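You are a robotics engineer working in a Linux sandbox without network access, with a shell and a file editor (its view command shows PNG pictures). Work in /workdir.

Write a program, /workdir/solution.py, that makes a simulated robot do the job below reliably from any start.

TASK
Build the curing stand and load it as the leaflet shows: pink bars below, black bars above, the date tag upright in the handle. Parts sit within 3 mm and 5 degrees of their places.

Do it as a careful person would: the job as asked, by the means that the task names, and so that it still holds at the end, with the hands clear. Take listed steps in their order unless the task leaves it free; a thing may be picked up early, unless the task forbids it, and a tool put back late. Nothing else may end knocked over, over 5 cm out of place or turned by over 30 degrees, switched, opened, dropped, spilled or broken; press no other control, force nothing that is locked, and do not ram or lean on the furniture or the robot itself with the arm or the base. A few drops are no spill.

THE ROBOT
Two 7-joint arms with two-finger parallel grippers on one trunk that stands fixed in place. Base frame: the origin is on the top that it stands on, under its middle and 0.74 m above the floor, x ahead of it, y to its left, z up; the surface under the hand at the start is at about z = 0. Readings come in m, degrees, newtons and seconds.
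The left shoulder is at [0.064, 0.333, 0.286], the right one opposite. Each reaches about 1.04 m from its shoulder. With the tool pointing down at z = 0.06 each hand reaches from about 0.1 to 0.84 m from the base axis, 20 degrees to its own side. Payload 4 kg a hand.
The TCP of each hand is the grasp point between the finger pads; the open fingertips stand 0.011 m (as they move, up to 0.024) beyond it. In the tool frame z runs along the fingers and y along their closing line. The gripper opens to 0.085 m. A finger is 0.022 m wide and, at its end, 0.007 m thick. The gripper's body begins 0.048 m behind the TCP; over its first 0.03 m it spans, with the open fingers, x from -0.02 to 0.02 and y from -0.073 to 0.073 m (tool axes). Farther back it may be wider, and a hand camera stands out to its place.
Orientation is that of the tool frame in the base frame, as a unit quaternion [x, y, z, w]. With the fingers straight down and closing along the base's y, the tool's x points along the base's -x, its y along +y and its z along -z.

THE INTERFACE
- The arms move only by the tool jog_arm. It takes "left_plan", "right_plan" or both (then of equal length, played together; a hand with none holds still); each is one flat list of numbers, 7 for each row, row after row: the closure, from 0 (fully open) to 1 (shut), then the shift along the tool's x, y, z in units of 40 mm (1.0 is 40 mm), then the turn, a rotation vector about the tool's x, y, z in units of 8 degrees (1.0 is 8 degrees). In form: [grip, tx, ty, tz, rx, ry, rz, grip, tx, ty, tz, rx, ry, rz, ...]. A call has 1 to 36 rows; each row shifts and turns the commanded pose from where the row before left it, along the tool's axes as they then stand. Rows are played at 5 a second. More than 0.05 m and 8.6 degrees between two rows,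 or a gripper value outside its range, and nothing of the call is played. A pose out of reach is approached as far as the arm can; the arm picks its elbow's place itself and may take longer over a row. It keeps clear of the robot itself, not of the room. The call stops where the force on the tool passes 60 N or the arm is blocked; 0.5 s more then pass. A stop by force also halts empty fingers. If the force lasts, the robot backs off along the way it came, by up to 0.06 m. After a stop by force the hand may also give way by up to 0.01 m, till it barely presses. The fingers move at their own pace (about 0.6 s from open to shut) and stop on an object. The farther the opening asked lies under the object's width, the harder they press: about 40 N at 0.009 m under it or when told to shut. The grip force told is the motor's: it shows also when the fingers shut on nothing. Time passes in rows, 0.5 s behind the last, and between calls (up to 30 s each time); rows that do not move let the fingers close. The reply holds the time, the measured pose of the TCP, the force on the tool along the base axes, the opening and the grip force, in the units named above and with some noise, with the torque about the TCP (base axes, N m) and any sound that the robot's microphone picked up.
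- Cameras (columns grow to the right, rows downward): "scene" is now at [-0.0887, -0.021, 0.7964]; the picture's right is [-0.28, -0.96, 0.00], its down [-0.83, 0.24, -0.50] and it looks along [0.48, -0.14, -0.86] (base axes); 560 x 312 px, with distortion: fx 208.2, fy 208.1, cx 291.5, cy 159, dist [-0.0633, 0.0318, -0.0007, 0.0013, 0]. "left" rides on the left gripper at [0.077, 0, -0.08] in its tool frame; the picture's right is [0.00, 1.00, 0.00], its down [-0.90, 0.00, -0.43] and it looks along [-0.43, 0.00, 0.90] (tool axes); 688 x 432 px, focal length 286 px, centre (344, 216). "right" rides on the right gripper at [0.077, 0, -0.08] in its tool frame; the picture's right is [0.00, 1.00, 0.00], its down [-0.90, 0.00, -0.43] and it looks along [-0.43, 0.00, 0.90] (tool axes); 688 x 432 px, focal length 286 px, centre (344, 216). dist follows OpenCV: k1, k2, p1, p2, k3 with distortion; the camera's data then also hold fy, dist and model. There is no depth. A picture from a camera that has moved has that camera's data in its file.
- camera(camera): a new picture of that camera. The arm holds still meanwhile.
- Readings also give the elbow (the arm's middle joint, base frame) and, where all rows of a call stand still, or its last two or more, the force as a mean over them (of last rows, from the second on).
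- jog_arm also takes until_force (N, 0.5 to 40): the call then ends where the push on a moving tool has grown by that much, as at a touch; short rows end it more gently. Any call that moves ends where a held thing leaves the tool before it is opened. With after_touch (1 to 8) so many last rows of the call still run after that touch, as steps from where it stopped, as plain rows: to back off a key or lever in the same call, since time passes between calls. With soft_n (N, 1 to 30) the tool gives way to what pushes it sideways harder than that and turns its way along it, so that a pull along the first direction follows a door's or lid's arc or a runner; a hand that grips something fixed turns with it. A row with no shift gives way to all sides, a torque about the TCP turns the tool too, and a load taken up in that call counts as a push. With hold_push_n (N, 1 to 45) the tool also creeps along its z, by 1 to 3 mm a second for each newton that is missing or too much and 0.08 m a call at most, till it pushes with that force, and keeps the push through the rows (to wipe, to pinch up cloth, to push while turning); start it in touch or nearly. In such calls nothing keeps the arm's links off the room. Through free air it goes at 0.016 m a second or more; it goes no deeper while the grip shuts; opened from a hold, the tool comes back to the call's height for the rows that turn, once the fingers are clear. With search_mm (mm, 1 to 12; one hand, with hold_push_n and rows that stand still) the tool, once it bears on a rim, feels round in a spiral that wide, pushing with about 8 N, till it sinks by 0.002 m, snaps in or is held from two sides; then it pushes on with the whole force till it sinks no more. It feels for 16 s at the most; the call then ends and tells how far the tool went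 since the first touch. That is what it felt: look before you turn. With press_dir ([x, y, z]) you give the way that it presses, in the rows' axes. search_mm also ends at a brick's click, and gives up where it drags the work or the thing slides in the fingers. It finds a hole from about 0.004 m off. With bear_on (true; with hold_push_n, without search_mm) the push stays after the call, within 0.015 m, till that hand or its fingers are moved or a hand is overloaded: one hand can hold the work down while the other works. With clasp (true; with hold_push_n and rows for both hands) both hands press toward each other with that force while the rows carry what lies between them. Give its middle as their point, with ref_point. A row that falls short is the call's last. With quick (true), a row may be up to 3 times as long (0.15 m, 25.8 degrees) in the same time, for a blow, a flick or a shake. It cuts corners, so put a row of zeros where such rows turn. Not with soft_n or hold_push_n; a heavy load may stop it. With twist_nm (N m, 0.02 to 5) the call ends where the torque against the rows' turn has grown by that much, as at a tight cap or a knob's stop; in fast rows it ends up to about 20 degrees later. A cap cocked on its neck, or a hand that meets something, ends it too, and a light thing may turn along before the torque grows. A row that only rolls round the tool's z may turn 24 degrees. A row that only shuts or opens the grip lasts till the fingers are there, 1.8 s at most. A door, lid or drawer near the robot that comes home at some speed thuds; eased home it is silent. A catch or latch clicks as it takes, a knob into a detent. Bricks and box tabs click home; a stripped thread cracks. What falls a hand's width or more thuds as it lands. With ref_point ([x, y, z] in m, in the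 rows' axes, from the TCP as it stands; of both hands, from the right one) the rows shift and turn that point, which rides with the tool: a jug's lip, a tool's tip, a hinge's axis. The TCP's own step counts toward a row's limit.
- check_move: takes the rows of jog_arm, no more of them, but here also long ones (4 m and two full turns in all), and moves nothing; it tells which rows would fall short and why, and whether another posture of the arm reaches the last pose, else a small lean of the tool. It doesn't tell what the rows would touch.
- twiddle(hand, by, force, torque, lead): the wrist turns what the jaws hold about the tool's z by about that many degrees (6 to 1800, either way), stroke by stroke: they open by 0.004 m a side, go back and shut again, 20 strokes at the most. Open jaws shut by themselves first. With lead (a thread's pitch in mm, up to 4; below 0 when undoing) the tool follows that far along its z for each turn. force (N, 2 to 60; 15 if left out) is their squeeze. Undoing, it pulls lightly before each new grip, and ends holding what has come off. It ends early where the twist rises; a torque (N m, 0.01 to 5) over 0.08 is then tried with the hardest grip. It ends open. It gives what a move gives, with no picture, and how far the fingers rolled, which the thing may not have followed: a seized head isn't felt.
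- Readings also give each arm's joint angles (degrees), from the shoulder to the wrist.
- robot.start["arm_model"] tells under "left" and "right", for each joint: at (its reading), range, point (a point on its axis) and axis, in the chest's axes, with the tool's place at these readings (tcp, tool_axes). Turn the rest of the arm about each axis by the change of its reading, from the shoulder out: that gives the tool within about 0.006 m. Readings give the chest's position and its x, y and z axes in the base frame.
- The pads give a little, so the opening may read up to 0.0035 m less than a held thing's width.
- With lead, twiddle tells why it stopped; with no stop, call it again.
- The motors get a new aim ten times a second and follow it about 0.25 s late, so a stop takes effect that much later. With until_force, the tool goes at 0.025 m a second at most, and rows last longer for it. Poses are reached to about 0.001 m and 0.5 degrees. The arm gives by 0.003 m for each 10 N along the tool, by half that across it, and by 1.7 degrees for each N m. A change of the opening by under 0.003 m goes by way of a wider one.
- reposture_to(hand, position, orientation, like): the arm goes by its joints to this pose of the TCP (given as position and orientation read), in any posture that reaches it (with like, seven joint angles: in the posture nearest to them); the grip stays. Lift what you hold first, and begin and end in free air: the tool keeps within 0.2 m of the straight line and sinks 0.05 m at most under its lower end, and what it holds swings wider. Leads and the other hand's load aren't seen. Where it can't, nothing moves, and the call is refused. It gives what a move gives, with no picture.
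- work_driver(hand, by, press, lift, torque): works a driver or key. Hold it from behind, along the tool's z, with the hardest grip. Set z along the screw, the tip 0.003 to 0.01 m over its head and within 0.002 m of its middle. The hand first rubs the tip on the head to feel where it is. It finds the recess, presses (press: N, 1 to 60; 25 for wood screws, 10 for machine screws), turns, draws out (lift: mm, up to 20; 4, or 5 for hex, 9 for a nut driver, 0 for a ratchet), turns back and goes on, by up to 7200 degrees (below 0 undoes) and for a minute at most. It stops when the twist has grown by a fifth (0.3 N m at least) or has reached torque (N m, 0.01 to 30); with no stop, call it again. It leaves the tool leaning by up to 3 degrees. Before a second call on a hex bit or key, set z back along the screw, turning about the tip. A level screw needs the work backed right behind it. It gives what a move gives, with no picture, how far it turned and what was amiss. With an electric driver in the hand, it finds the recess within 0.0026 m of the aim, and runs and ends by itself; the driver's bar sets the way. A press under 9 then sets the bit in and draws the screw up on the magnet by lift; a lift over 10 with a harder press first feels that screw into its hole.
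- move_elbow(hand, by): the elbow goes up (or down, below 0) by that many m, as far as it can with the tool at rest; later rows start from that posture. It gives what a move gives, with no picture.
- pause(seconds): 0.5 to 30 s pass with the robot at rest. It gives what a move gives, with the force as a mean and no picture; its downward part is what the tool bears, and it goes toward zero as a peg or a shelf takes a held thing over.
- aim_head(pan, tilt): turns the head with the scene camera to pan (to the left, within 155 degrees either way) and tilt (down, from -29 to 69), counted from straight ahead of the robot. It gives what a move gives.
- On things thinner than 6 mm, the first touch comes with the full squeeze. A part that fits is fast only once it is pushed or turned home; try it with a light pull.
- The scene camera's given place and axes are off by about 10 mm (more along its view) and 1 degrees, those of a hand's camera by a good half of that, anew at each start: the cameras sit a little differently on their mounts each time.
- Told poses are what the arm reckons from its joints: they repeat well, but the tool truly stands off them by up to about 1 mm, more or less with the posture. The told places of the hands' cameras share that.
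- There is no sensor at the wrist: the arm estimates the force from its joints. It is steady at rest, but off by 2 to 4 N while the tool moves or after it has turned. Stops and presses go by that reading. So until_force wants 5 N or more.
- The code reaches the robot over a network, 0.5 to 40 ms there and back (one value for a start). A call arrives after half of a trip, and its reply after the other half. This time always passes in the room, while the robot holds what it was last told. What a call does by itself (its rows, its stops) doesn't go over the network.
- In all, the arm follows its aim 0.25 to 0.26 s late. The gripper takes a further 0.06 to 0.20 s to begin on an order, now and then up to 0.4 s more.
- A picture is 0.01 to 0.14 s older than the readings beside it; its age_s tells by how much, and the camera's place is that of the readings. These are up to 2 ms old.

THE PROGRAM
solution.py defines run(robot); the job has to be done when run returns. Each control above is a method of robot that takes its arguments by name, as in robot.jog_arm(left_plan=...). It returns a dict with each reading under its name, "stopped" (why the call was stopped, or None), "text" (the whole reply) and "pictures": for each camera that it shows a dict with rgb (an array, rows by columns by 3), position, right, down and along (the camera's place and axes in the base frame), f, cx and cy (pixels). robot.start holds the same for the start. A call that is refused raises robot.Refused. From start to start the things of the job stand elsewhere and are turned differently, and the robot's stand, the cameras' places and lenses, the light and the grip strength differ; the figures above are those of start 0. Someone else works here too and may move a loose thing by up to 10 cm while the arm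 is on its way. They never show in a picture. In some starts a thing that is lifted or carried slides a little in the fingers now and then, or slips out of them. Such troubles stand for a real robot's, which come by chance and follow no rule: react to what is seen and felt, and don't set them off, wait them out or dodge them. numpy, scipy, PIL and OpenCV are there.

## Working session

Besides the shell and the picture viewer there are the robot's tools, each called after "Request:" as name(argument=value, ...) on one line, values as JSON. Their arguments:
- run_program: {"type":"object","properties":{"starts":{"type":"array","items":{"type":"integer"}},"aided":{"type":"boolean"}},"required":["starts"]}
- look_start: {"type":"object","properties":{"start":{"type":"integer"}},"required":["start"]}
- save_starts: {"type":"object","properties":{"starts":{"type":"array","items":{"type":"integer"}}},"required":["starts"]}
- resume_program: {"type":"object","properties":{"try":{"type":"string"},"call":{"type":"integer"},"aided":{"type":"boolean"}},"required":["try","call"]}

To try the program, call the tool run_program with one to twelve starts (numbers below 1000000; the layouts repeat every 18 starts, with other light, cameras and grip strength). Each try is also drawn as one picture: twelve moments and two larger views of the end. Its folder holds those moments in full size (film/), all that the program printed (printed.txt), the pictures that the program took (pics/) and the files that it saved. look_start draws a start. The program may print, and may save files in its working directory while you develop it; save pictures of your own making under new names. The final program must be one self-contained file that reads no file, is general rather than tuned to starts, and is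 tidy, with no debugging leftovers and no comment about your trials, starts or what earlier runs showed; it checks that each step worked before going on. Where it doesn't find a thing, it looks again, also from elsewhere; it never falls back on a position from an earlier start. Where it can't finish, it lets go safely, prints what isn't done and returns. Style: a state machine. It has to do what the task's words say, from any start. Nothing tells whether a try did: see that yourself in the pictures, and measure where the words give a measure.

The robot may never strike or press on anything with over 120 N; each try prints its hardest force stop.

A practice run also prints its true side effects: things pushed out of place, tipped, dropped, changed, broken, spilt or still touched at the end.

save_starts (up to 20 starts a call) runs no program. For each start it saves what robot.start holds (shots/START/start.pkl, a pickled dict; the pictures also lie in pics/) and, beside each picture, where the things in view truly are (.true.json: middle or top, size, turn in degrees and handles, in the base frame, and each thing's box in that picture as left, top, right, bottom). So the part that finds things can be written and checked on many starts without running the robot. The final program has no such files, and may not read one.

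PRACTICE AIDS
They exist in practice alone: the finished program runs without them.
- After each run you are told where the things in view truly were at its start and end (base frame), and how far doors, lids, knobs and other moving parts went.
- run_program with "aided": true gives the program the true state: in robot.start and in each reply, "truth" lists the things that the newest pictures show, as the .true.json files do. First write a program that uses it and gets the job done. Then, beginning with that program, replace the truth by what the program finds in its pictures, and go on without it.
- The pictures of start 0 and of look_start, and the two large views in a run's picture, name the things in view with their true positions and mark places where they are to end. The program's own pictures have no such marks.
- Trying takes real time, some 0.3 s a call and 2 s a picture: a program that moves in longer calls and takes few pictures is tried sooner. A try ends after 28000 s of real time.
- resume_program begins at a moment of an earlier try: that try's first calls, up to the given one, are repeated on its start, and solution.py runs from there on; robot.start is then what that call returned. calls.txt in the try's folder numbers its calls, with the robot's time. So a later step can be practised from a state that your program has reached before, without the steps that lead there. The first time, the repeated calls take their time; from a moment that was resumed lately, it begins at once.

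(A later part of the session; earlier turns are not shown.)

View /workdir/pics/scenes0.png

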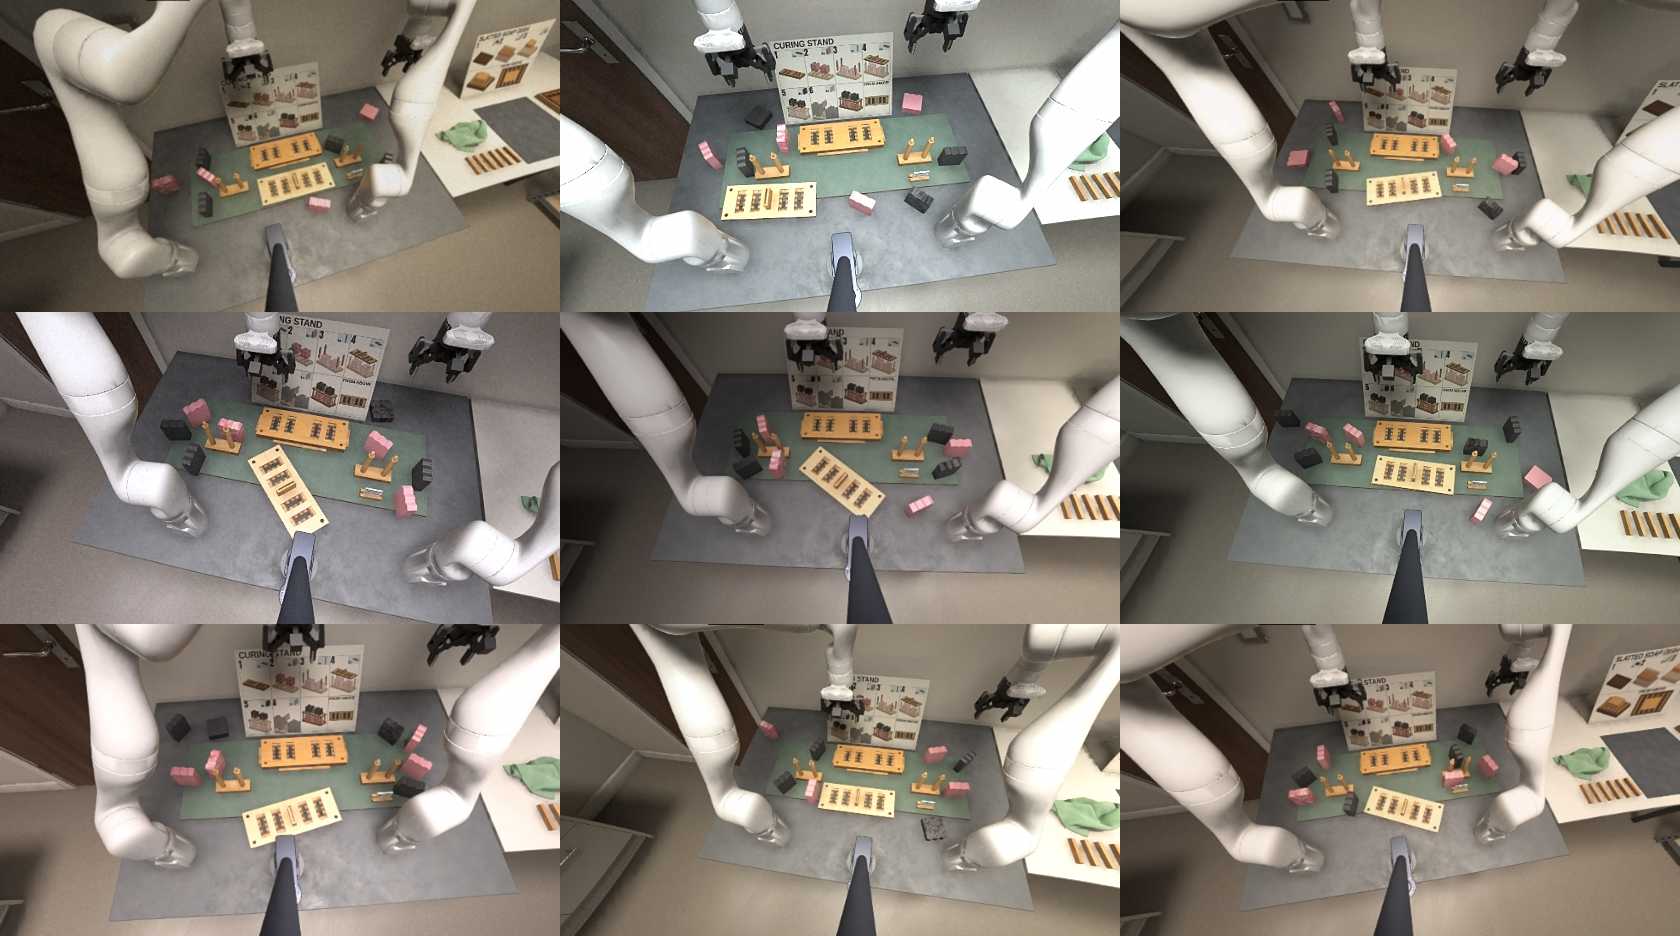

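View /workdir/pics/scenes1.png

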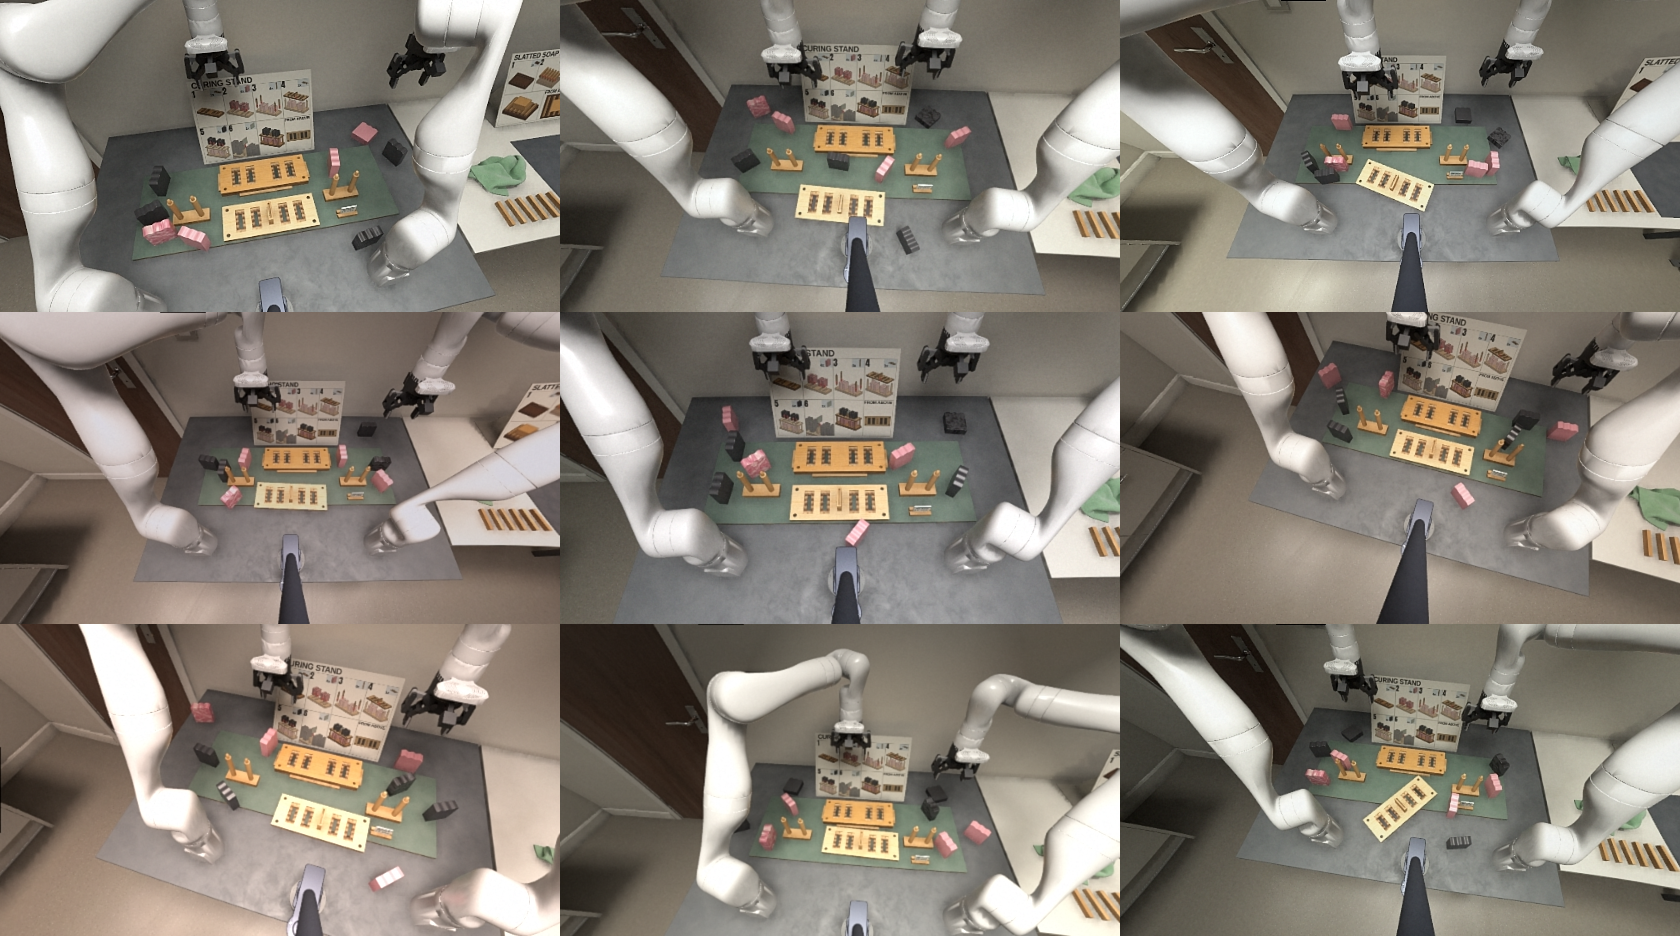

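```bash
mkdir -p /workdir/dev; cd /workdir; cat > dev/base.py <<'EOF'
import numpy as np, cv2, pickle
from scipy.spatial.transform import Rotation as Rot

def down(yaw_deg=0.0, pitch_deg=0.0, roll_deg=0.0):
    """Tool pointing down; yaw about base z; pitch>0 tips fingers toward +x (before yaw)."""
    R0 = np.array([[-1.,0,0],[0,1,0],[0,0,-1]])
    return Rot.from_euler('z',yaw_deg,degrees=True).as_matrix() @ Rot.from_euler('y',-pitch_deg,degrees=True).as_matrix() @ Rot.from_euler('x',roll_deg,degrees=True).as_matrix() @ R0

CAM_P=np.array([0.077,0,-0.08]); CAM_A=np.array([-0.4314,0,0.9022])
class Bot:
    def __init__(s, robot):
        s.r=robot; s.last=robot.start; s.grip={'left':0.,'right':0.}
    def pose(s,h):
        return np.array(s.last[h+'_position']), Rot.from_quat(s.last[h+'_orientation']).as_matrix()
    def rows(s,h,p,R,step=0.045,ang=8.0,grip=None,frm=None):
        p0,R0=frm or s.pose(h)
        g=s.grip[h] if grip is None else grip
        rv=Rot.from_matrix(R0.T@R).as_rotvec()
        n=int(max(1,np.ceil(np.linalg.norm(p-p0)/step),np.ceil(np.degrees(np.linalg.norm(rv))/ang)))
        out=[]
        for i in range(n):
            Ri=R0@Rot.from_rotvec(rv*i/n).as_matrix()
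            out.append([g,*(Ri.T@(p-p0)/n/0.04),*(np.degrees(rv)/n/8)])
        return out
    def play(s,h,rows,**kw):
        for i in range(0,len(rows),36):
            s.last=s.r.jog_arm(**{h+'_plan':[float(x) for r in rows[i:i+36] for x in r]},**kw)
            if s.last['stopped']: print('STOPPED',s.last['stopped']); break
        s.grip[h]=rows[-1][0]
        return s.last
    def move(s,h,p,R,step=0.045,ang=8.0,grip=None,**kw):
        p=np.array(p,float)
        s.play(h,s.rows(h,p,R,step,ang,grip),**kw)
        q,Q=s.pose(h)
        print('move',h,np.round(p,4),'err',np.round((q-p)*1000,1),round(np.degrees(Rot.from_matrix(Q.T@R).magnitude()),2),'F',s.last[h+'_wrist_force'],'w',s.last[h+'_grip_width'],'J',s.last[h+'_joint angles'],'t',s.last['t'])
        return s.last
    def look(s,h,target,dist,R):
        p=np.array(target)-R@CAM_A*dist-R@CAM_P
        s.move(h,p,R)
        return s.r.camera(camera=h)
EOF
cat > dev/e1.py <<'EOF'
def run(robot):
    b=Bot(robot)
    print([m for m in dir(robot) if not m.startswith('_')])
    # start 0
    R=down(0,20)
    h='left'
    for (y,z) in [(-0.13,0.13)]:
        r=b.look(h,[0.56,y,z],0.30,R)
        print(r.keys()); print(r['text'])
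    print(b.last.keys()); print(b.last['text'])
    for y in (0.025,-0.08,-0.18,-0.285):
        b.look(h,[0.585,y,0.17],0.18,R)
    for y in (-0.285,-0.18,-0.08,0.025):
        b.look(h,[0.53,y,0.075],0.18,R)
    R=down(0,-25)
    b.move(h,[0.35,0,0.25],down(0,0))
    b.look(h,[0.392,-0.13,0.03],0.25,R)
    b.look(h,[0.232,-0.13,0.03],0.25,R)
EOF
cat dev/base.py dev/e1.py > solution.py
```

```text
(no output)
```

Request:
run_program(starts=[0], aided=true)

```text
start 0: the program ran to its end; ended at 19 s after 23 calls; force stops 0; side effects: none; picture: runs/003_start0/film.png
truly, at the start (base frame, m): upper deck middle [0.232, -0.13, 0.035], turned -90.0 degrees; post middle [0.272, 0.085, 0.077], turned -90.0 degrees; post middle [0.272, 0.15, 0.077], turned -90.0 degrees; post middle [0.272, -0.345, 0.077], turned -90.0 degrees; post middle [0.272, -0.41, 0.077], turned -90.0 degrees; rose soap middle [0.356, 0.377, 0.042], turned -85.0 degrees; rose soap middle [0.111, -0.183, 0.042], turned 64.0 degrees; rose soap middle [0.334, 0.206, 0.051], turned 42.0 degrees; rose soap middle [0.505, -0.6, 0.014], turned 40.0 degrees; charcoal soap middle [0.193, -0.504, 0.051], turned -36.0 degrees; charcoal soap middle [0.424, 0.219, 0.051], turned 164.0 degrees; charcoal soap middle [0.348, -0.338, 0.051], turned -130.0 degrees; charcoal soap middle [0.226, 0.227, 0.051], turned -5.0 degrees; date tag middle [0.199, -0.377, 0.036], turned -90.0 degrees; leaflet middle [0.582, -0.13, 0.133], turned -90.0 degrees; lower deck middle [0.392, -0.13, 0.021], turned -90.0 degrees
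truly, at the end (base frame, m): upper deck middle [0.232, -0.13, 0.035], turned -90.0 degrees; post middle [0.272, 0.085, 0.077], turned -90.0 degrees; post middle [0.272, 0.15, 0.077], turned -90.0 degrees; post middle [0.272, -0.345, 0.077], turned -90.0 degrees; post middle [0.272, -0.41, 0.077], turned -90.0 degrees; rose soap middle [0.356, 0.377, 0.042], turned -85.0 degrees; rose soap middle [0.111, -0.183, 0.042], turned 64.0 degrees; rose soap middle [0.334, 0.206, 0.051], turned 42.0 degrees; rose soap middle [0.505, -0.6, 0.014], turned 40.0 degrees; charcoal soap middle [0.193, -0.504, 0.051], turned -36.0 degrees; charcoal soap middle [0.424, 0.219, 0.051], turned 164.0 degrees; charcoal soap middle [0.348, -0.338, 0.051], turned -130.0 degrees; charcoal soap middle [0.226, 0.227, 0.051], turned -5.0 degrees; date tag middle [0.199, -0.377, 0.036], turned -90.0 degrees; curing stand board middle [0.317, -0.13, 0.014], turned -90.0 degrees; lower deck middle [0.392, -0.13, 0.021], turned -90.0 degrees
', 'right_elbow', "left joints allow a turn about the tool's z of", 'chest position', 'chest axes', 'head pan, tilt', 'truth', 'pictures'])
t: 1.2
left_position: [0.4448, -0.1297, 0.2906]
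left_orientation: [-0.002, 0.985, -0.001, 0.174]
left_wrist_force: [0.6, 0.4, 0.5]
left_ft_torque: [-0.02, 0.18, 0.0]
left_grip_width: 0.0851
left_grip_force: 0.0
left_joint angles: [69.9, 33.5, 21.1, 68.1, 4.8, 68.1, 125.2]
left_elbow: [0.1461, 0.112, 0.6361]
right_position: [0.4766, -0.6104, 0.2778]
right_orientation: [0.0, 1.0, 0.0, 0.0]
right_wrist_force: [0.3, 0.0, 0.6]
right_ft_torque: [0.04, -0.02, 0.02]
right_grip_width: 0.0851
right_grip_force: 0.0
right_joint angles: [-16.2, 29.1, 30.0, 76.1, -14.4, 78.5, -134.1]
right_elbow: [0.2581, -0.3939, 0.6521]
left joints allow a turn about the tool's z of: [60.0, -340.0]
chest position: [0.0001, 0.0002, 0.2858]
chest axes: [[1.0, 0.0, 0.0], [0.0, 1.0, 0.0], [0.0, 0.0, 1.0]]
head pan, tilt: [-16.4, 59.9]
move left [0.5562 0.025  0.2472] err [ 0.8 -0.4  0.7] 0.37 F [0.0, 0.9, -0.1] w 0.0851 J [50.8, 29.5, 21.0, 83.2, 0.8, 52.1, 146.0] t 2.8
move left [ 0.5562 -0.08    0.2472] err [ 0.8 -0.4 -0.4] 0.51 F [-1.4, 2.0, -0.1] w 0.0851 J [57.2, 39.5, 21.7, 65.7, 0.1, 62.0, 137.8] t 4.0
move left [ 0.5562 -0.18    0.2472] err [-0.   0.1  0.2] 0.25 F [0.1, 2.1, -0.8] w 0.0851 J [58.6, 51.5, 19.5, 41.2, -0.6, 75.3, 132.0] t 5.1
move left [ 0.5562 -0.285   0.2472] err [-1.  41.8  0.6] 0.6 F [-0.6, 0.0, -0.2] w 0.0851 J [56.3, 68.0, 19.5, 4.0, -2.8, 95.7, 128.8] t 7.1
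move left [ 0.5012 -0.285   0.1522] err [0.3 0.2 0.8] 0.26 F [1.2, 1.4, 1.1] w 0.0851 J [65.2, 66.6, 20.0, 25.8, -1.2, 78.2, 121.2] t 8.4
move left [ 0.5012 -0.18    0.1522] err [ 0.1 -0.7 -1.3] 0.26 F [-0.1, 0.4, 0.5] w 0.0851 J [65.9, 50.2, 20.2, 62.9, 1.1, 56.8, 125.2] t 10.4
move left [ 0.5012 -0.08    0.1522] err [-0.8  0.7 -0.2] 0.22 F [0.6, -0.3, -0.2] w 0.0851 J [62.8, 39.7, 20.6, 84.5, 2.8, 44.0, 130.1] t 11.6
move left [0.5012 0.025  0.1522] err [-0.1 -0.6  0.4] 0.35 F [-0.1, 0.6, 0.0] w 0.0851 J [55.8, 31.2, 20.3, 100.7, 3.6, 34.0, 137.6] t 12.9
move left [0.35 0.   0.25] err [ 0.6 -1.1 -0.8] 0.16 F [0.6, 1.3, -0.9] w 0.0851 J [58.3, 21.0, 13.6, 91.8, -5.1, 67.9, 136.3] t 15.2
move left [ 0.4256 -0.13    0.175 ] err [0.6 0.8 0.6] 0.13 F [-0.8, 2.7, -1.2] w 0.0851 J [44.8, 60.2, 7.8, 37.0, -23.0, 102.4, 139.3] t 16.7
move left [ 0.2656 -0.13    0.175 ] err [ 0.7 -0.8 -0.4] 0.21 F [-0.7, 3.0, -2.1] w 0.0851 J [56.7, 43.3, 6.0, 72.8, -24.0, 81.4, 135.4] t 18.9
```

```bash
cd /workdir; ls runs/003_start0 runs/003_start0/pics; head -30 runs/003_start0/printed.txt; cat runs/003_start0/calls.txt | cut -c1-200|head; python3 -c "
from PIL import Image
import glob
fs=sorted(glob.glob('runs/003_start0/pics/*left.png'))
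print(fs)
"
```

```text
runs/003_start0:
calls.txt
film
film.png
pics
printed.txt
solution.py

runs/003_start0/pics:
000_left.json
000_left.png
000_right.json
000_right.png
000_scene.json
000_scene.png
002_left.json
002_left.png
004_left.json
004_left.png
006_left.json
006_left.png
009_left.json
009_left.png
011_left.json
011_left.png
013_left.json
013_left.png
016_left.json
016_left.png
018_left.json
018_left.png
020_left.json
020_left.png
024_left.json
024_left.png
026_left.json
026_left.png
['Refused', 'start']
move left [ 0.4455 -0.13    0.2912] err [-0.7  0.3 -0.6] 0.26 F [0.6, 0.4, 0.5] w 0.0851 J [69.9, 33.5, 21.1, 68.1, 4.8, 68.1, 125.2] t 1.2
dict_keys(['stopped', 'text', 'taken', 'truth', 'pictures'])
taken
dict_keys(['stopped', 'text', 't', 'left_position', 'left_orientation', 'left_wrist_force', 'left_ft_torque', 'left_grip_width', 'left_grip_force', 'left_joint angles', 'left_elbow', 'right_position', 'right_orientation', 'right_wrist_force', 'right_ft_torque', 'right_grip_width', 'right_grip_force', 'right_joint angles', 'right_elbow', "left joints allow a turn about the tool's z of", 'chest position', 'chest axes', 'head pan, tilt', 'truth', 'pictures'])
t: 1.2
left_position: [0.4448, -0.1297, 0.2906]
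left_orientation: [-0.002, 0.985, -0.001, 0.174]
left_wrist_force: [0.6, 0.4, 0.5]
left_ft_torque: [-0.02, 0.18, 0.0]
left_grip_width: 0.0851
left_grip_force: 0.0
left_joint angles: [69.9, 33.5, 21.1, 68.1, 4.8, 68.1, 125.2]
left_elbow: [0.1461, 0.112, 0.6361]
right_position: [0.4766, -0.6104, 0.2778]
right_orientation: [0.0, 1.0, 0.0, 0.0]
right_wrist_force: [0.3, 0.0, 0.6]
right_ft_torque: [0.04, -0.02, 0.02]
right_grip_width: 0.0851
right_grip_force: 0.0
right_joint angles: [-16.2, 29.1, 30.0, 76.1, -14.4, 78.5, -134.1]
right_elbow: [0.2581, -0.3939, 0.6521]
left joints allow a turn about the tool's z of: [60.0, -340.0]
chest position: [0.0001, 0.0002, 0.2858]
chest axes: [[1.0, 0.0, 0.0], [0.0, 1.0, 0.0], [0.0, 0.0, 1.0]]
head pan, tilt: [-16.4, 59.9]
move left [0.5562 0.025  0.2472] err [ 0.8 -0.4  0.7] 0.37 F [0.0, 0.9, -0.1] w 0.0851 J [50.8, 29.5, 21.0, 83.2, 0.8, 52.1, 146.0] t 2.8
move left [ 0.5562 -0.08    0.2472] err [ 0.8 -0.4 -0.4] 0.51 F [-1.4, 2.0, -0.1] w 0.0851 J [57.2, 39.5, 21.7, 65.7, 0.1, 62.0, 137.8] t 4.0
move left [ 0.5562 -0.18    0.2472] err [-0.   0.1  0.2] 0.25 F [0.1, 2.1, -0.8] w 0.0851 J [58.6, 51.5, 19.5, 41.2, -0.6, 75.3, 132.0] t 5.1
move left [ 0.5562 -0.285   0.2472] err [-1.  41.8  0.6] 0.6 F [-0.6, 0.0, -0.2] w 0.0851 J [56.3, 68.0, 19.5, 4.0, -2.8, 95.7, 128.8] t 7.1
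1 1.2 s jog_arm
2 1.3 s camera
3 2.8 s jog_arm
4 2.8 s camera
5 4.0 s jog_arm
6 4.0 s camera
7 5.1 s jog_arm
8 5.2 s camera
9 7.1 s jog_arm
10 7.1 s camera
['runs/003_start0/pics/000_left.png', 'runs/003_start0/pics/002_left.png', 'runs/003_start0/pics/004_left.png', 'runs/003_start0/pics/006_left.png', 'runs/003_start0/pics/009_left.png', 'runs/003_start0/pics/011_left.png', 'runs/003_start0/pics/013_left.png', 'runs/003_start0/pics/016_left.png', 'runs/003_start0/pics/018_left.png', 'runs/003_start0/pics/020_left.png', 'runs/003_start0/pics/024_left.png', 'runs/003_start0/pics/026_left.png']
```

```bash
cd /workdir; cat > dev/mont.py <<'EOF'
import sys
from PIL import Image, ImageDraw
# usage: mont.py out cols scale rot files...
out,cols,sc,rot=sys.argv[1],int(sys.argv[2]),float(sys.argv[3]),int(sys.argv[4])
fs=sys.argv[5:]
ims=[Image.open(f).convert('RGB').rotate(rot,expand=True) for f in fs]
ims=[i.resize((int(i.width*sc),int(i.height*sc)),Image.LANCZOS) for i in ims]
w=max(i.width for i in ims);h=max(i.height for i in ims)
M=Image.new('RGB',(w*cols,h*((len(ims)+cols-1)//cols)))
for k,i in enumerate(ims):
    ImageDraw.Draw(i).text((3,3),fs[k].split('/')[-1],fill=(255,255,0))
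    M.paste(i,(w*(k%cols),h*(k//cols)))
M.save(out)
EOF
P=runs/003_start0/pics; python3 dev/mont.py pics/m.png 1 2.2 180 $P/002_left.png; python3 dev/mont.py pics/m2.png 2 1.3 180 $P/004_left.png $P/009_left.png $P/018_left.png $P/013_left.png
```

```text
(no output)
```

View /workdir/pics/m.png

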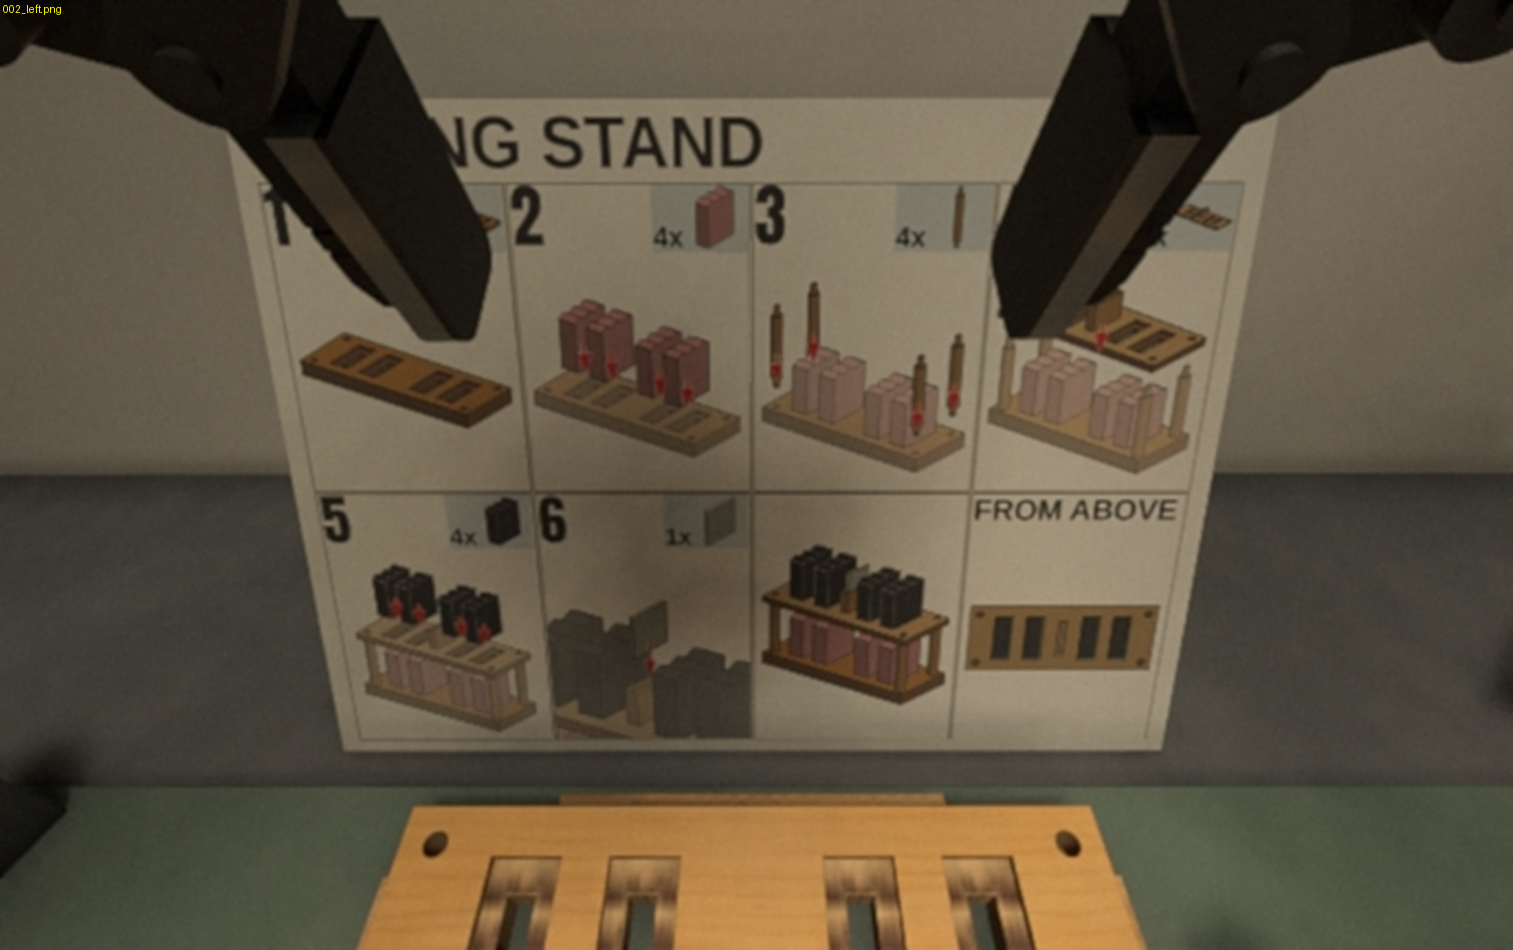

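View /workdir/pics/m2.png

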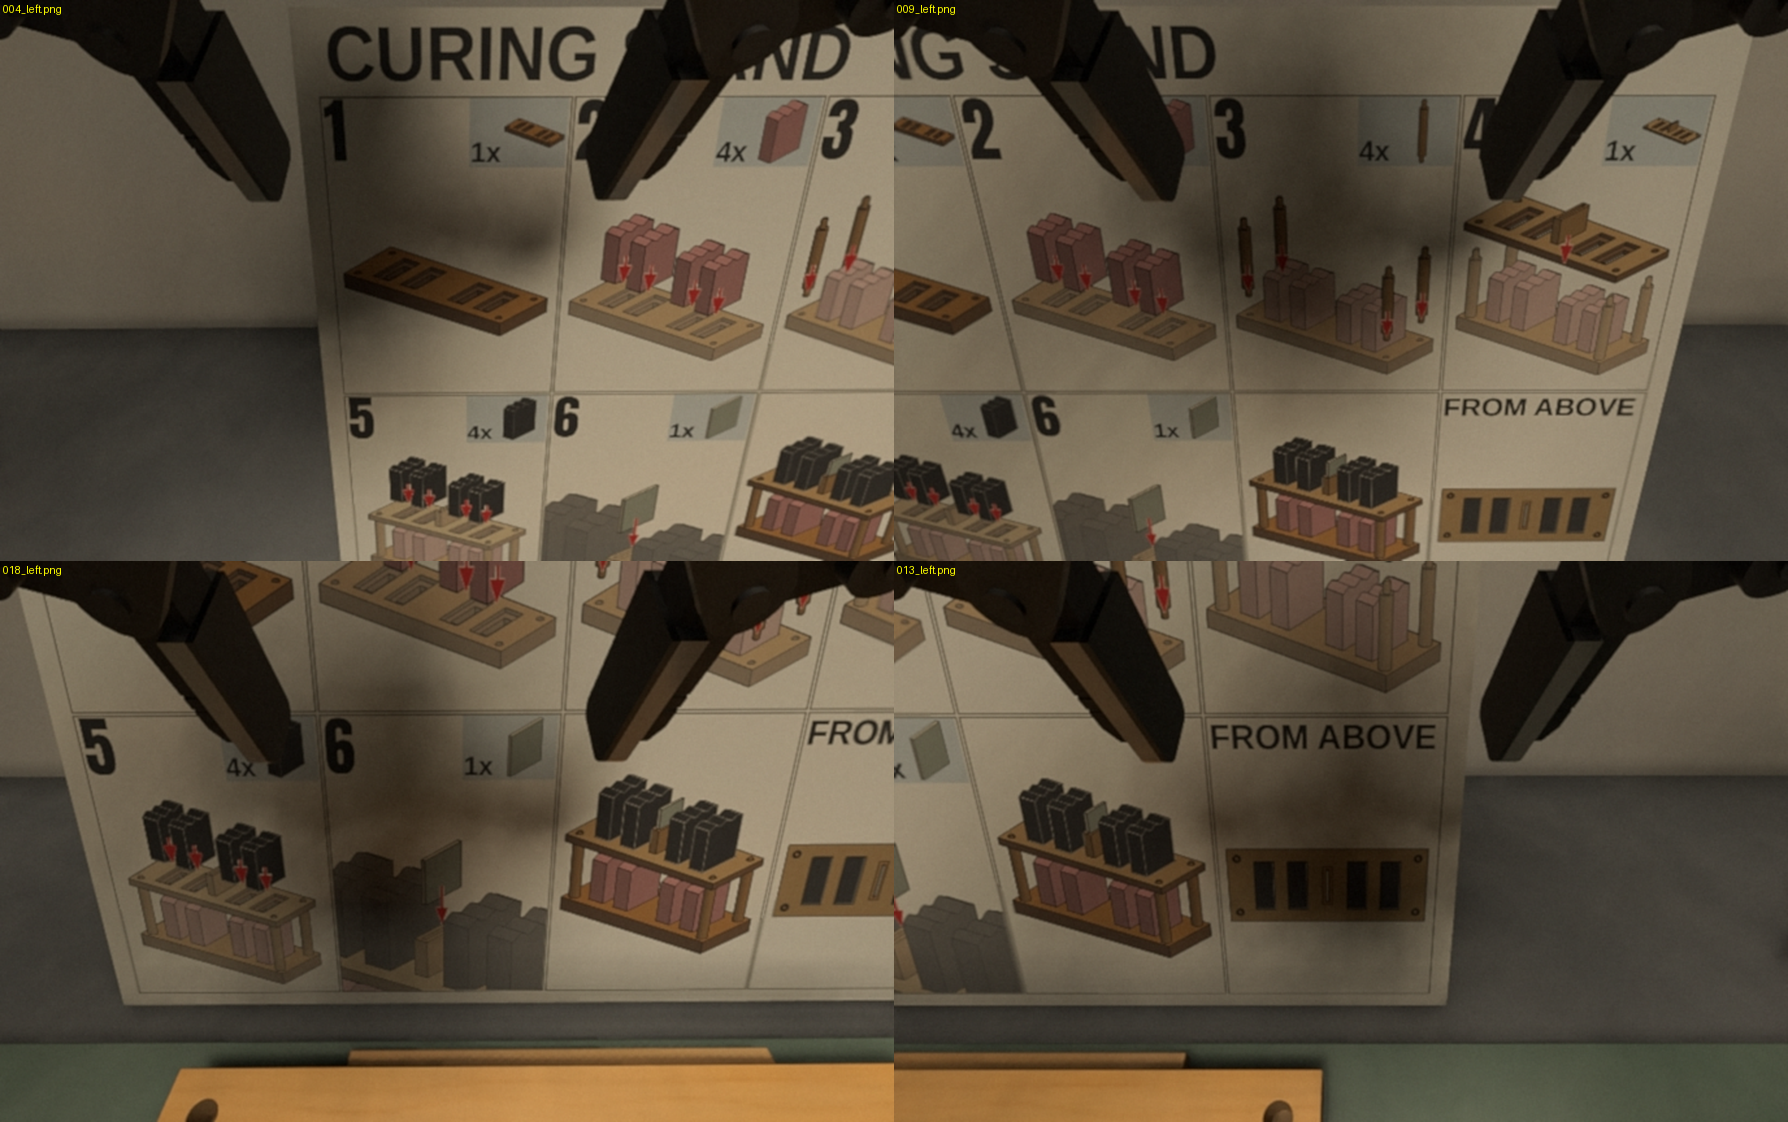

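```bash
cd /workdir; P=runs/003_start0/pics; python3 dev/mont.py pics/m.png 1 2 0 $P/024_left.png $P/026_left.png
```

```text
(no output)
```

View /workdir/pics/m.png

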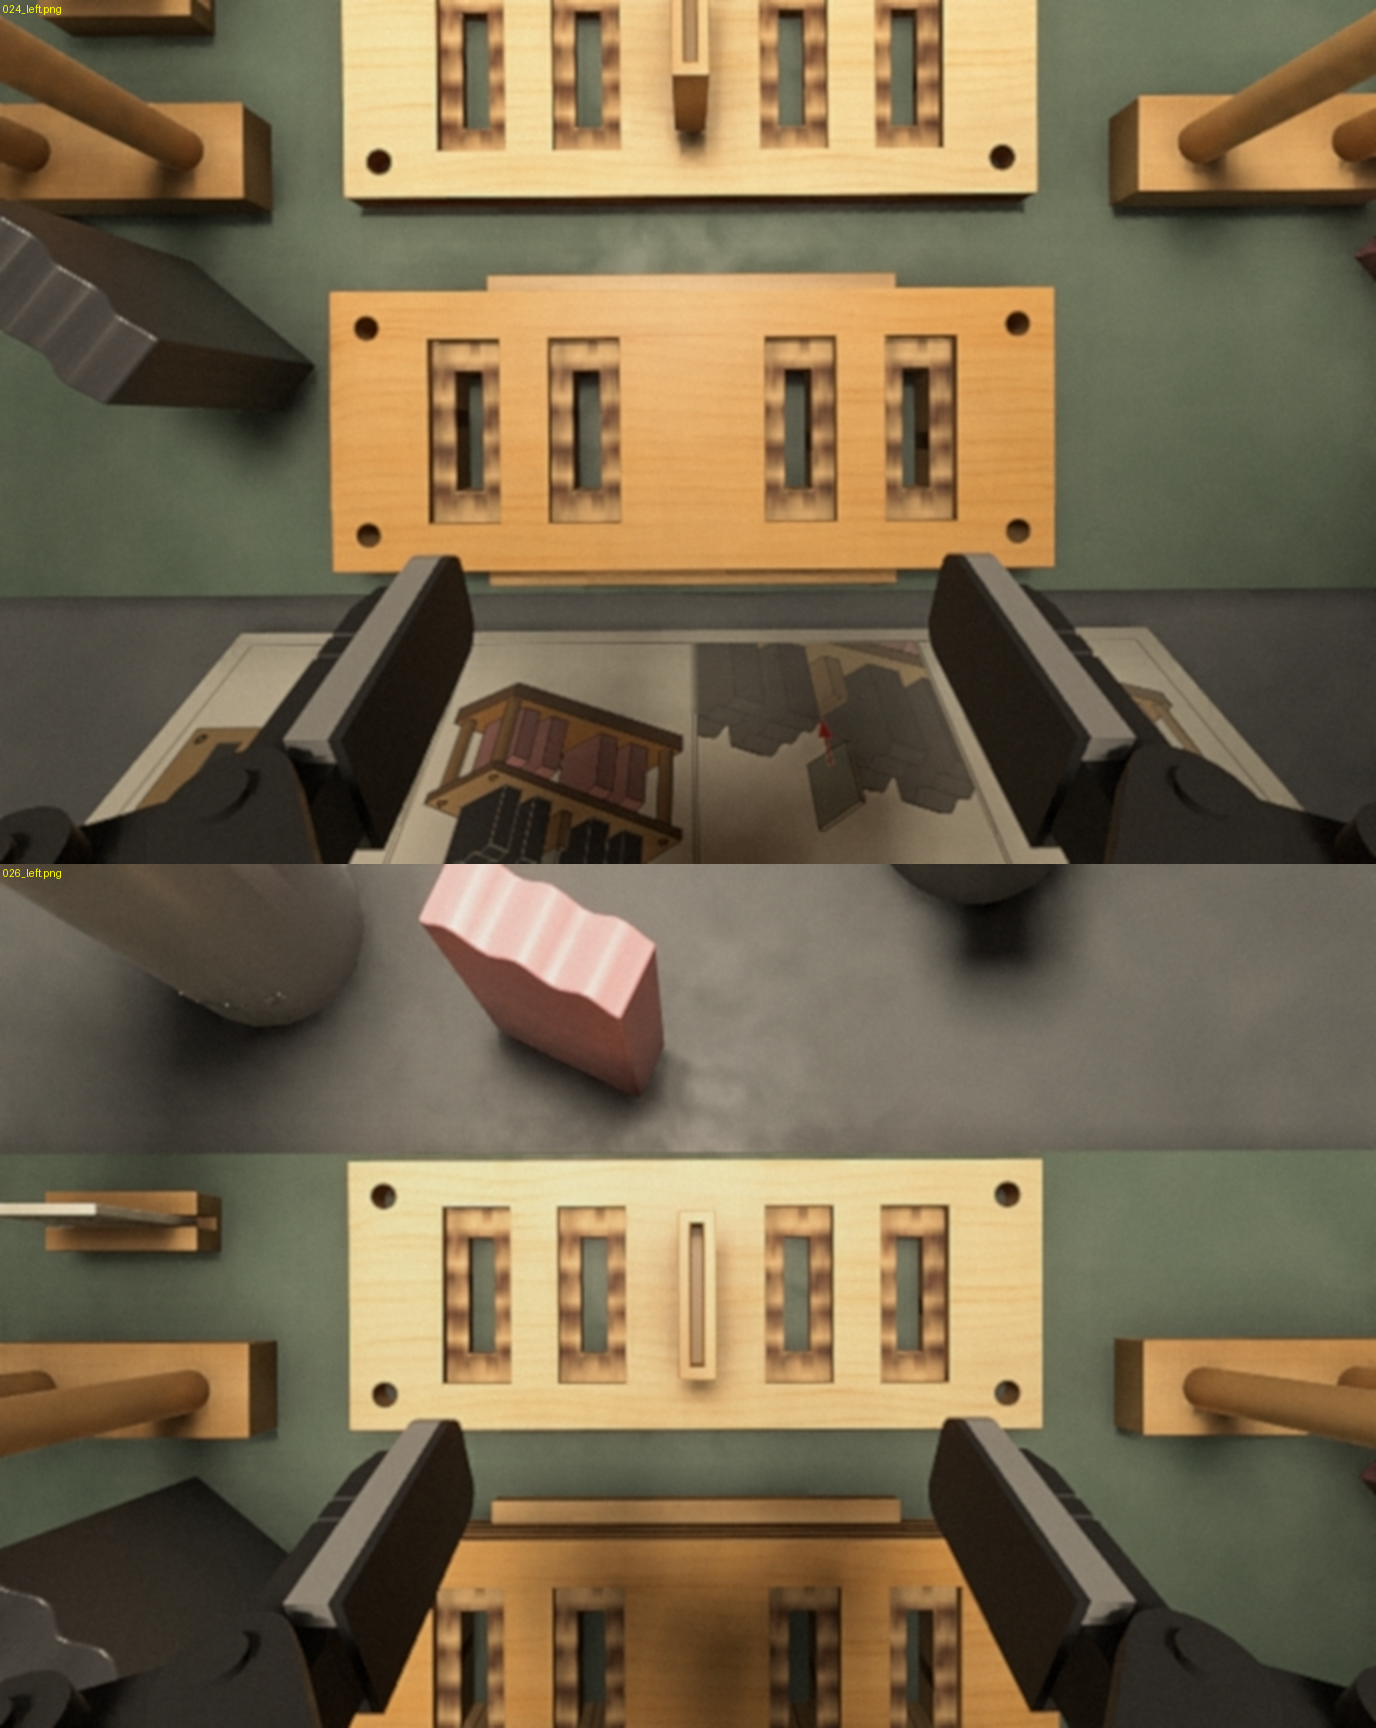

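View /workdir/runs/003_start0/film.png

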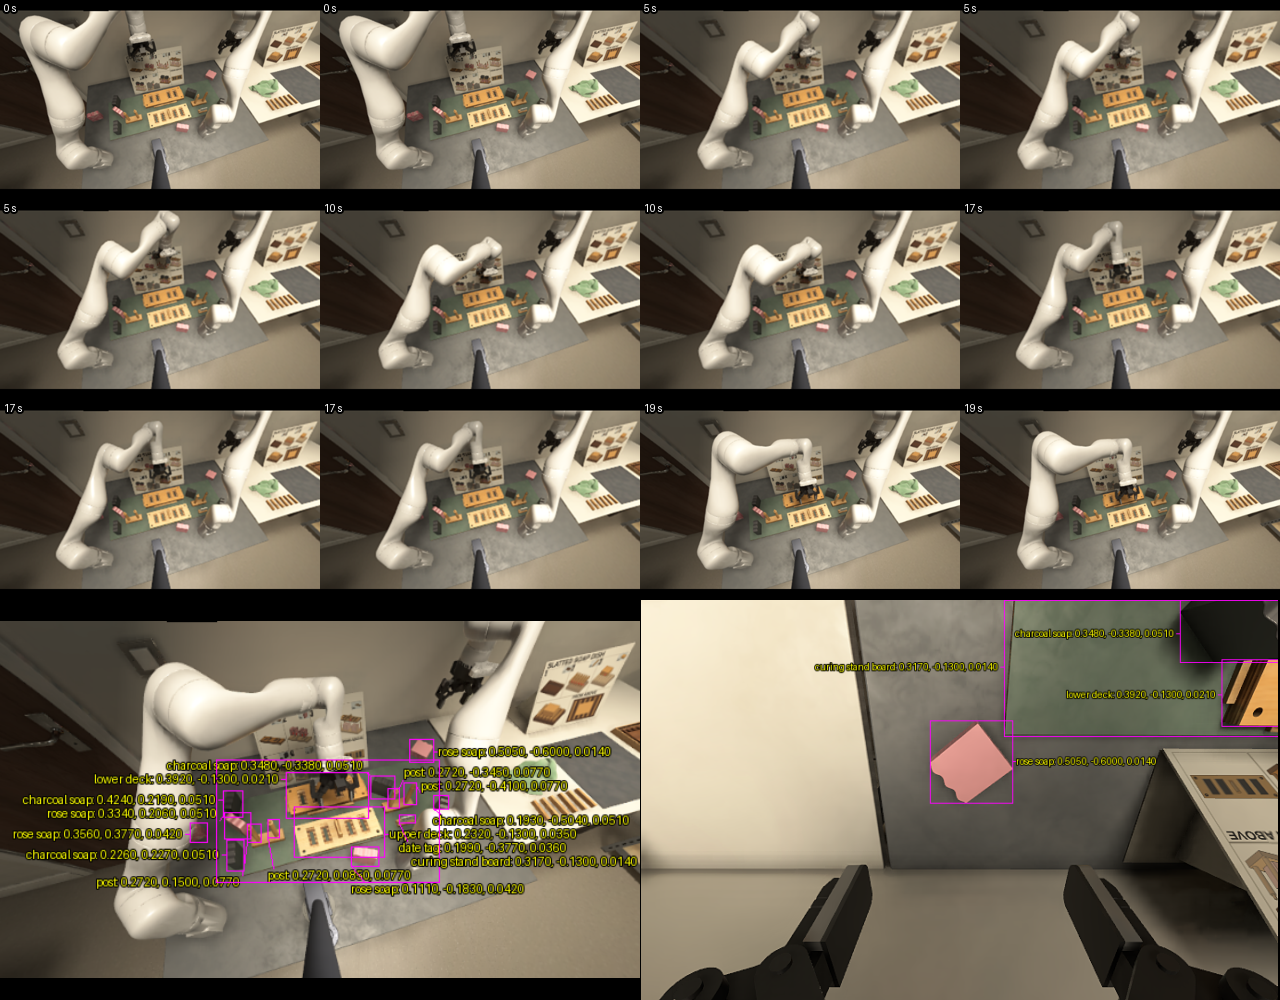

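```bash
cd /workdir; cat > dev/e2.py <<'EOF'
LOG=[]
def snap(b,h):
    r=b.r.camera(camera=h)
    LOG.append((h,{k:v for k,v in b.last.items() if k not in('pictures',)},r['pictures'][h],r.get('truth')))
    pickle.dump(LOG,open('log.pkl','wb'))
def look(b,h,target,dist,R):
    p=np.array(target)-R@CAM_A*dist-R@CAM_P
    b.move(h,p,R); snap(b,h)
def run(robot):
    b=Bot(robot)
    # start 7 : deck at (0.442,0.02); upper at (0.24,0.046); posts (0.322,-0.195),(0.322,-0.26); tag (0.25,-0.227)
    b.move('left',[0.40,0.45,0.30],down(0))
    h='right'
    D=[0.442,0.02,0.033]
    b.move(h,[0.42,-0.2,0.3],down(0))
    look(b,h,D,0.30,down(0,0))
    look(b,h,D,0.25,down(0,-25))
    look(b,h,D,0.28,down(45,-15))
    look(b,h,D,0.28,down(90,-25))
    look(b,h,D,0.28,down(90,0))
    look(b,h,D,0.28,down(135,0))
    look(b,h,D,0.30,down(180,0))
    look(b,h,[0.24,0.046,0.04],0.25,down(180,0))
    look(b,h,[0.24,0.046,0.04],0.22,down(90,-25))
    look(b,h,[0.24,0.046,0.04],0.22,down(90,20))
    b.move(h,[0.25,-0.15,0.3],down(45,0))
    look(b,h,[0.322,-0.22,0.12],0.2,down(0,35))
    look(b,h,[0.25,-0.227,0.04],0.2,down(0,0))
    b.move(h,[0.30,-0.1,0.3],down(45,0))
    # look at other hand
    b.move(h,[0.35,0.0,0.30],down(90,50))
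    b.move('left',[0.35,0.25,0.25],down(0))
    snap(b,h)
    b.move('left',[0.35,0.25,0.25],down(-90))
    snap(b,h)
    b.move('left',[0.35,0.25,0.25],down(-90),grip=0.7)
    snap(b,h)
    snap(b,'left')
    r=robot.check_move(left_plan=[0,0,0,-10,0,0,0])
    print(r)
    r=robot.check_move(left_plan=[0,0,0,1,0,0,0,0,0,0,1,0,0,0])
    print({k:v for k,v in r.items() if k!='truth'})
    b.move('left',[0.35,0.45,0.3],down(0),grip=0)
    b.move(h,[0.30,-0.25,0.30],down(90,0))
    b.move(h,[0.25,-0.2,0.35],down(150,45))
    snap(b,h)
EOF
cat dev/base.py dev/e2.py > solution.py
```

```text
(no output)
```

Request:
run_program(starts=[7], aided=true)

```text
start 7: the program ran to its end; ended at 45 s after 42 calls; force stops 0; side effects: none; picture: runs/004_start7/film.png
truly, at the start (base frame, m): upper deck middle [0.24, 0.046, 0.035], turned -90.0 degrees; post middle [0.322, 0.235, 0.077], turned -90.0 degrees; post middle [0.322, 0.3, 0.077], turned -90.0 degrees; post middle [0.322, -0.195, 0.077], turned -90.0 degrees; post middle [0.322, -0.26, 0.077], turned -90.0 degrees; rose soap middle [0.538, 0.523, 0.042], turned 67.0 degrees; rose soap middle [0.318, -0.339, 0.051], turned 95.0 degrees; rose soap middle [0.238, 0.225, 0.051], turned 179.0 degrees; rose soap middle [0.481, -0.266, 0.051], turned 107.0 degrees; charcoal soap middle [0.159, -0.258, 0.014], turned -77.0 degrees; charcoal soap middle [0.261, 0.348, 0.051], turned -34.0 degrees; charcoal soap middle [0.462, -0.392, 0.051], turned -46.0 degrees; charcoal soap middle [0.446, 0.251, 0.051], turned -21.0 degrees; date tag middle [0.25, -0.227, 0.036], turned -90.0 degrees; lower deck middle [0.442, 0.02, 0.021], turned -90.0 degrees; leaflet middle [0.632, 0.02, 0.133],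 turned -90.0 degrees
truly, at the end (base frame, m): upper deck middle [0.24, 0.046, 0.035], turned -90.0 degrees; post middle [0.322, 0.235, 0.077], turned -90.0 degrees; post middle [0.322, 0.3, 0.077], turned -90.0 degrees; post middle [0.322, -0.195, 0.077], turned -90.0 degrees; post middle [0.322, -0.26, 0.077], turned -90.0 degrees; rose soap middle [0.538, 0.523, 0.042], turned 67.0 degrees; rose soap middle [0.318, -0.339, 0.051], turned 95.0 degrees; rose soap middle [0.238, 0.225, 0.051], turned 179.0 degrees; rose soap middle [0.481, -0.266, 0.051], turned 107.0 degrees; charcoal soap middle [0.159, -0.258, 0.014], turned -77.0 degrees; charcoal soap middle [0.261, 0.348, 0.051], turned -34.0 degrees; charcoal soap middle [0.462, -0.392, 0.051], turned -46.0 degrees; charcoal soap middle [0.446, 0.251, 0.051], turned -21.0 degrees; date tag middle [0.25, -0.227, 0.036], turned -90.0 degrees; curing stand board middle [0.367, 0.02, 0.014], turned -90.0 degrees; lower deck middle [0.442, 0.02, 0.021], turned -90.0 degrees
: [0.322, 0.3, 0.077], 'size': [0.018, 0.018, 0.132], 'yaw': -90.0, 'tilt': 0, 'foot_top_z': [0.011, 0.143]}, {'name': 'post', 'centre': [0.322, -0.195, 0.077], 'size': [0.018, 0.018, 0.132], 'yaw': -90.0, 'tilt': 0, 'foot_top_z': [0.011, 0.143]}, {'name': 'post', 'centre': [0.322, -0.26, 0.077], 'size': [0.018, 0.018, 0.132], 'yaw': -90.0, 'tilt': 0, 'foot_top_z': [0.011, 0.143]}, {'name': 'rose soap', 'centre': [0.538, 0.523, 0.042], 'size': [0.075, 0.028, 0.083], 'yaw': 67.0, 'tilt': 0, 'foot_top_z': [0.0, 0.083]}, {'name': 'rose soap', 'centre': [0.318, -0.339, 0.051], 'size': [0.075, 0.028, 0.083], 'yaw': 95.0, 'tilt': 0, 'foot_top_z': [0.009, 0.092]}, {'name': 'rose soap', 'centre': [0.238, 0.225, 0.051], 'size': [0.075, 0.028, 0.083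], 'yaw': 179.0, 'tilt': 0, 'foot_top_z': [0.009, 0.092]}, {'name': 'rose soap', 'centre': [0.481, -0.266, 0.051], 'size': [0.075, 0.028, 0.083], 'yaw': 107.0, 'tilt': 0, 'foot_top_z': [0.009, 0.092]}, {'name': 'charcoal soap', 'centre': [0.159, -0.258, 0.014], 'size': [0.075, 0.028, 0.083], 'yaw': -77.0, 'tilt': 90, 'foot_top_z': [0.0, 0.028]}, {'name': 'charcoal soap', 'centre': [0.261, 0.348, 0.051], 'size': [0.075, 0.028, 0.083], 'yaw': -34.0, 'tilt': 0, 'foot_top_z': [0.009, 0.092]}, {'name': 'charcoal soap', 'centre': [0.462, -0.392, 0.051], 'size': [0.075, 0.028, 0.083], 'yaw': -46.0, 'tilt': 0, 'foot_top_z': [0.009, 0.092]}, {'name': 'charcoal soap', 'centre': [0.446, 0.251, 0.051], 'size': [0.075, 0.028, 0.083], 'yaw': -21.0, 'tilt': 0, 'foot_top_z': [0.009, 0.092]}, {'name': 'date tag', 'centre': [0.25, -0.227, 0.036], 'size': [0.05, 0.004, 0.045], 'yaw': -90.0, 'tilt': 0, 'foot_top_z': [0.013, 0.058]}, {'name': 'lower deck', 'centre': [0.442, 0.02, 0.021], 'size': [0.3, 0.116, 0.024], 'yaw': -90.0, 'tilt': 0, 'foot_top_z': [0.009, 0.033]}, {'name': 'curing stand board', 'centre': [0.367, 0.02, 0.014], 'size': [0.85, 0.3, 0.027], 'yaw': -90.0, 'tilt': 0, 'foot_top_z': [0.0, 0.027]}], 'pictures': {}}
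{'stopped': None, 'text': 'every row is in reach', 'every row is in reach': '', 'pictures': {}}
move left [0.35 0.45 0.3 ] err [-1.4  0.   0.2] 0.43 F [-0.1, -0.3, -0.3] w 0.0848 J [-77.3, 52.8, -116.7, 104.7, 46.4, 100.8, 138.6] t 40.6
move right [ 0.3  -0.25  0.3 ] err [ 0.8 -0.1  0.2] 0.44 F [2.4, -2.0, 4.2] w 0.0853 J [123.4, 18.2, 128.0, 115.3, -15.0, 76.6, -80.1] t 42.5
move right [ 0.25 -0.2   0.35] err [-0.2  0.4 -1. ] 0.66 F [4.3, -1.3, 4.8] w 0.0853 J [136.9, -18.3, 123.3, 102.7, -15.5, 99.3, -44.7] t 45.0
```

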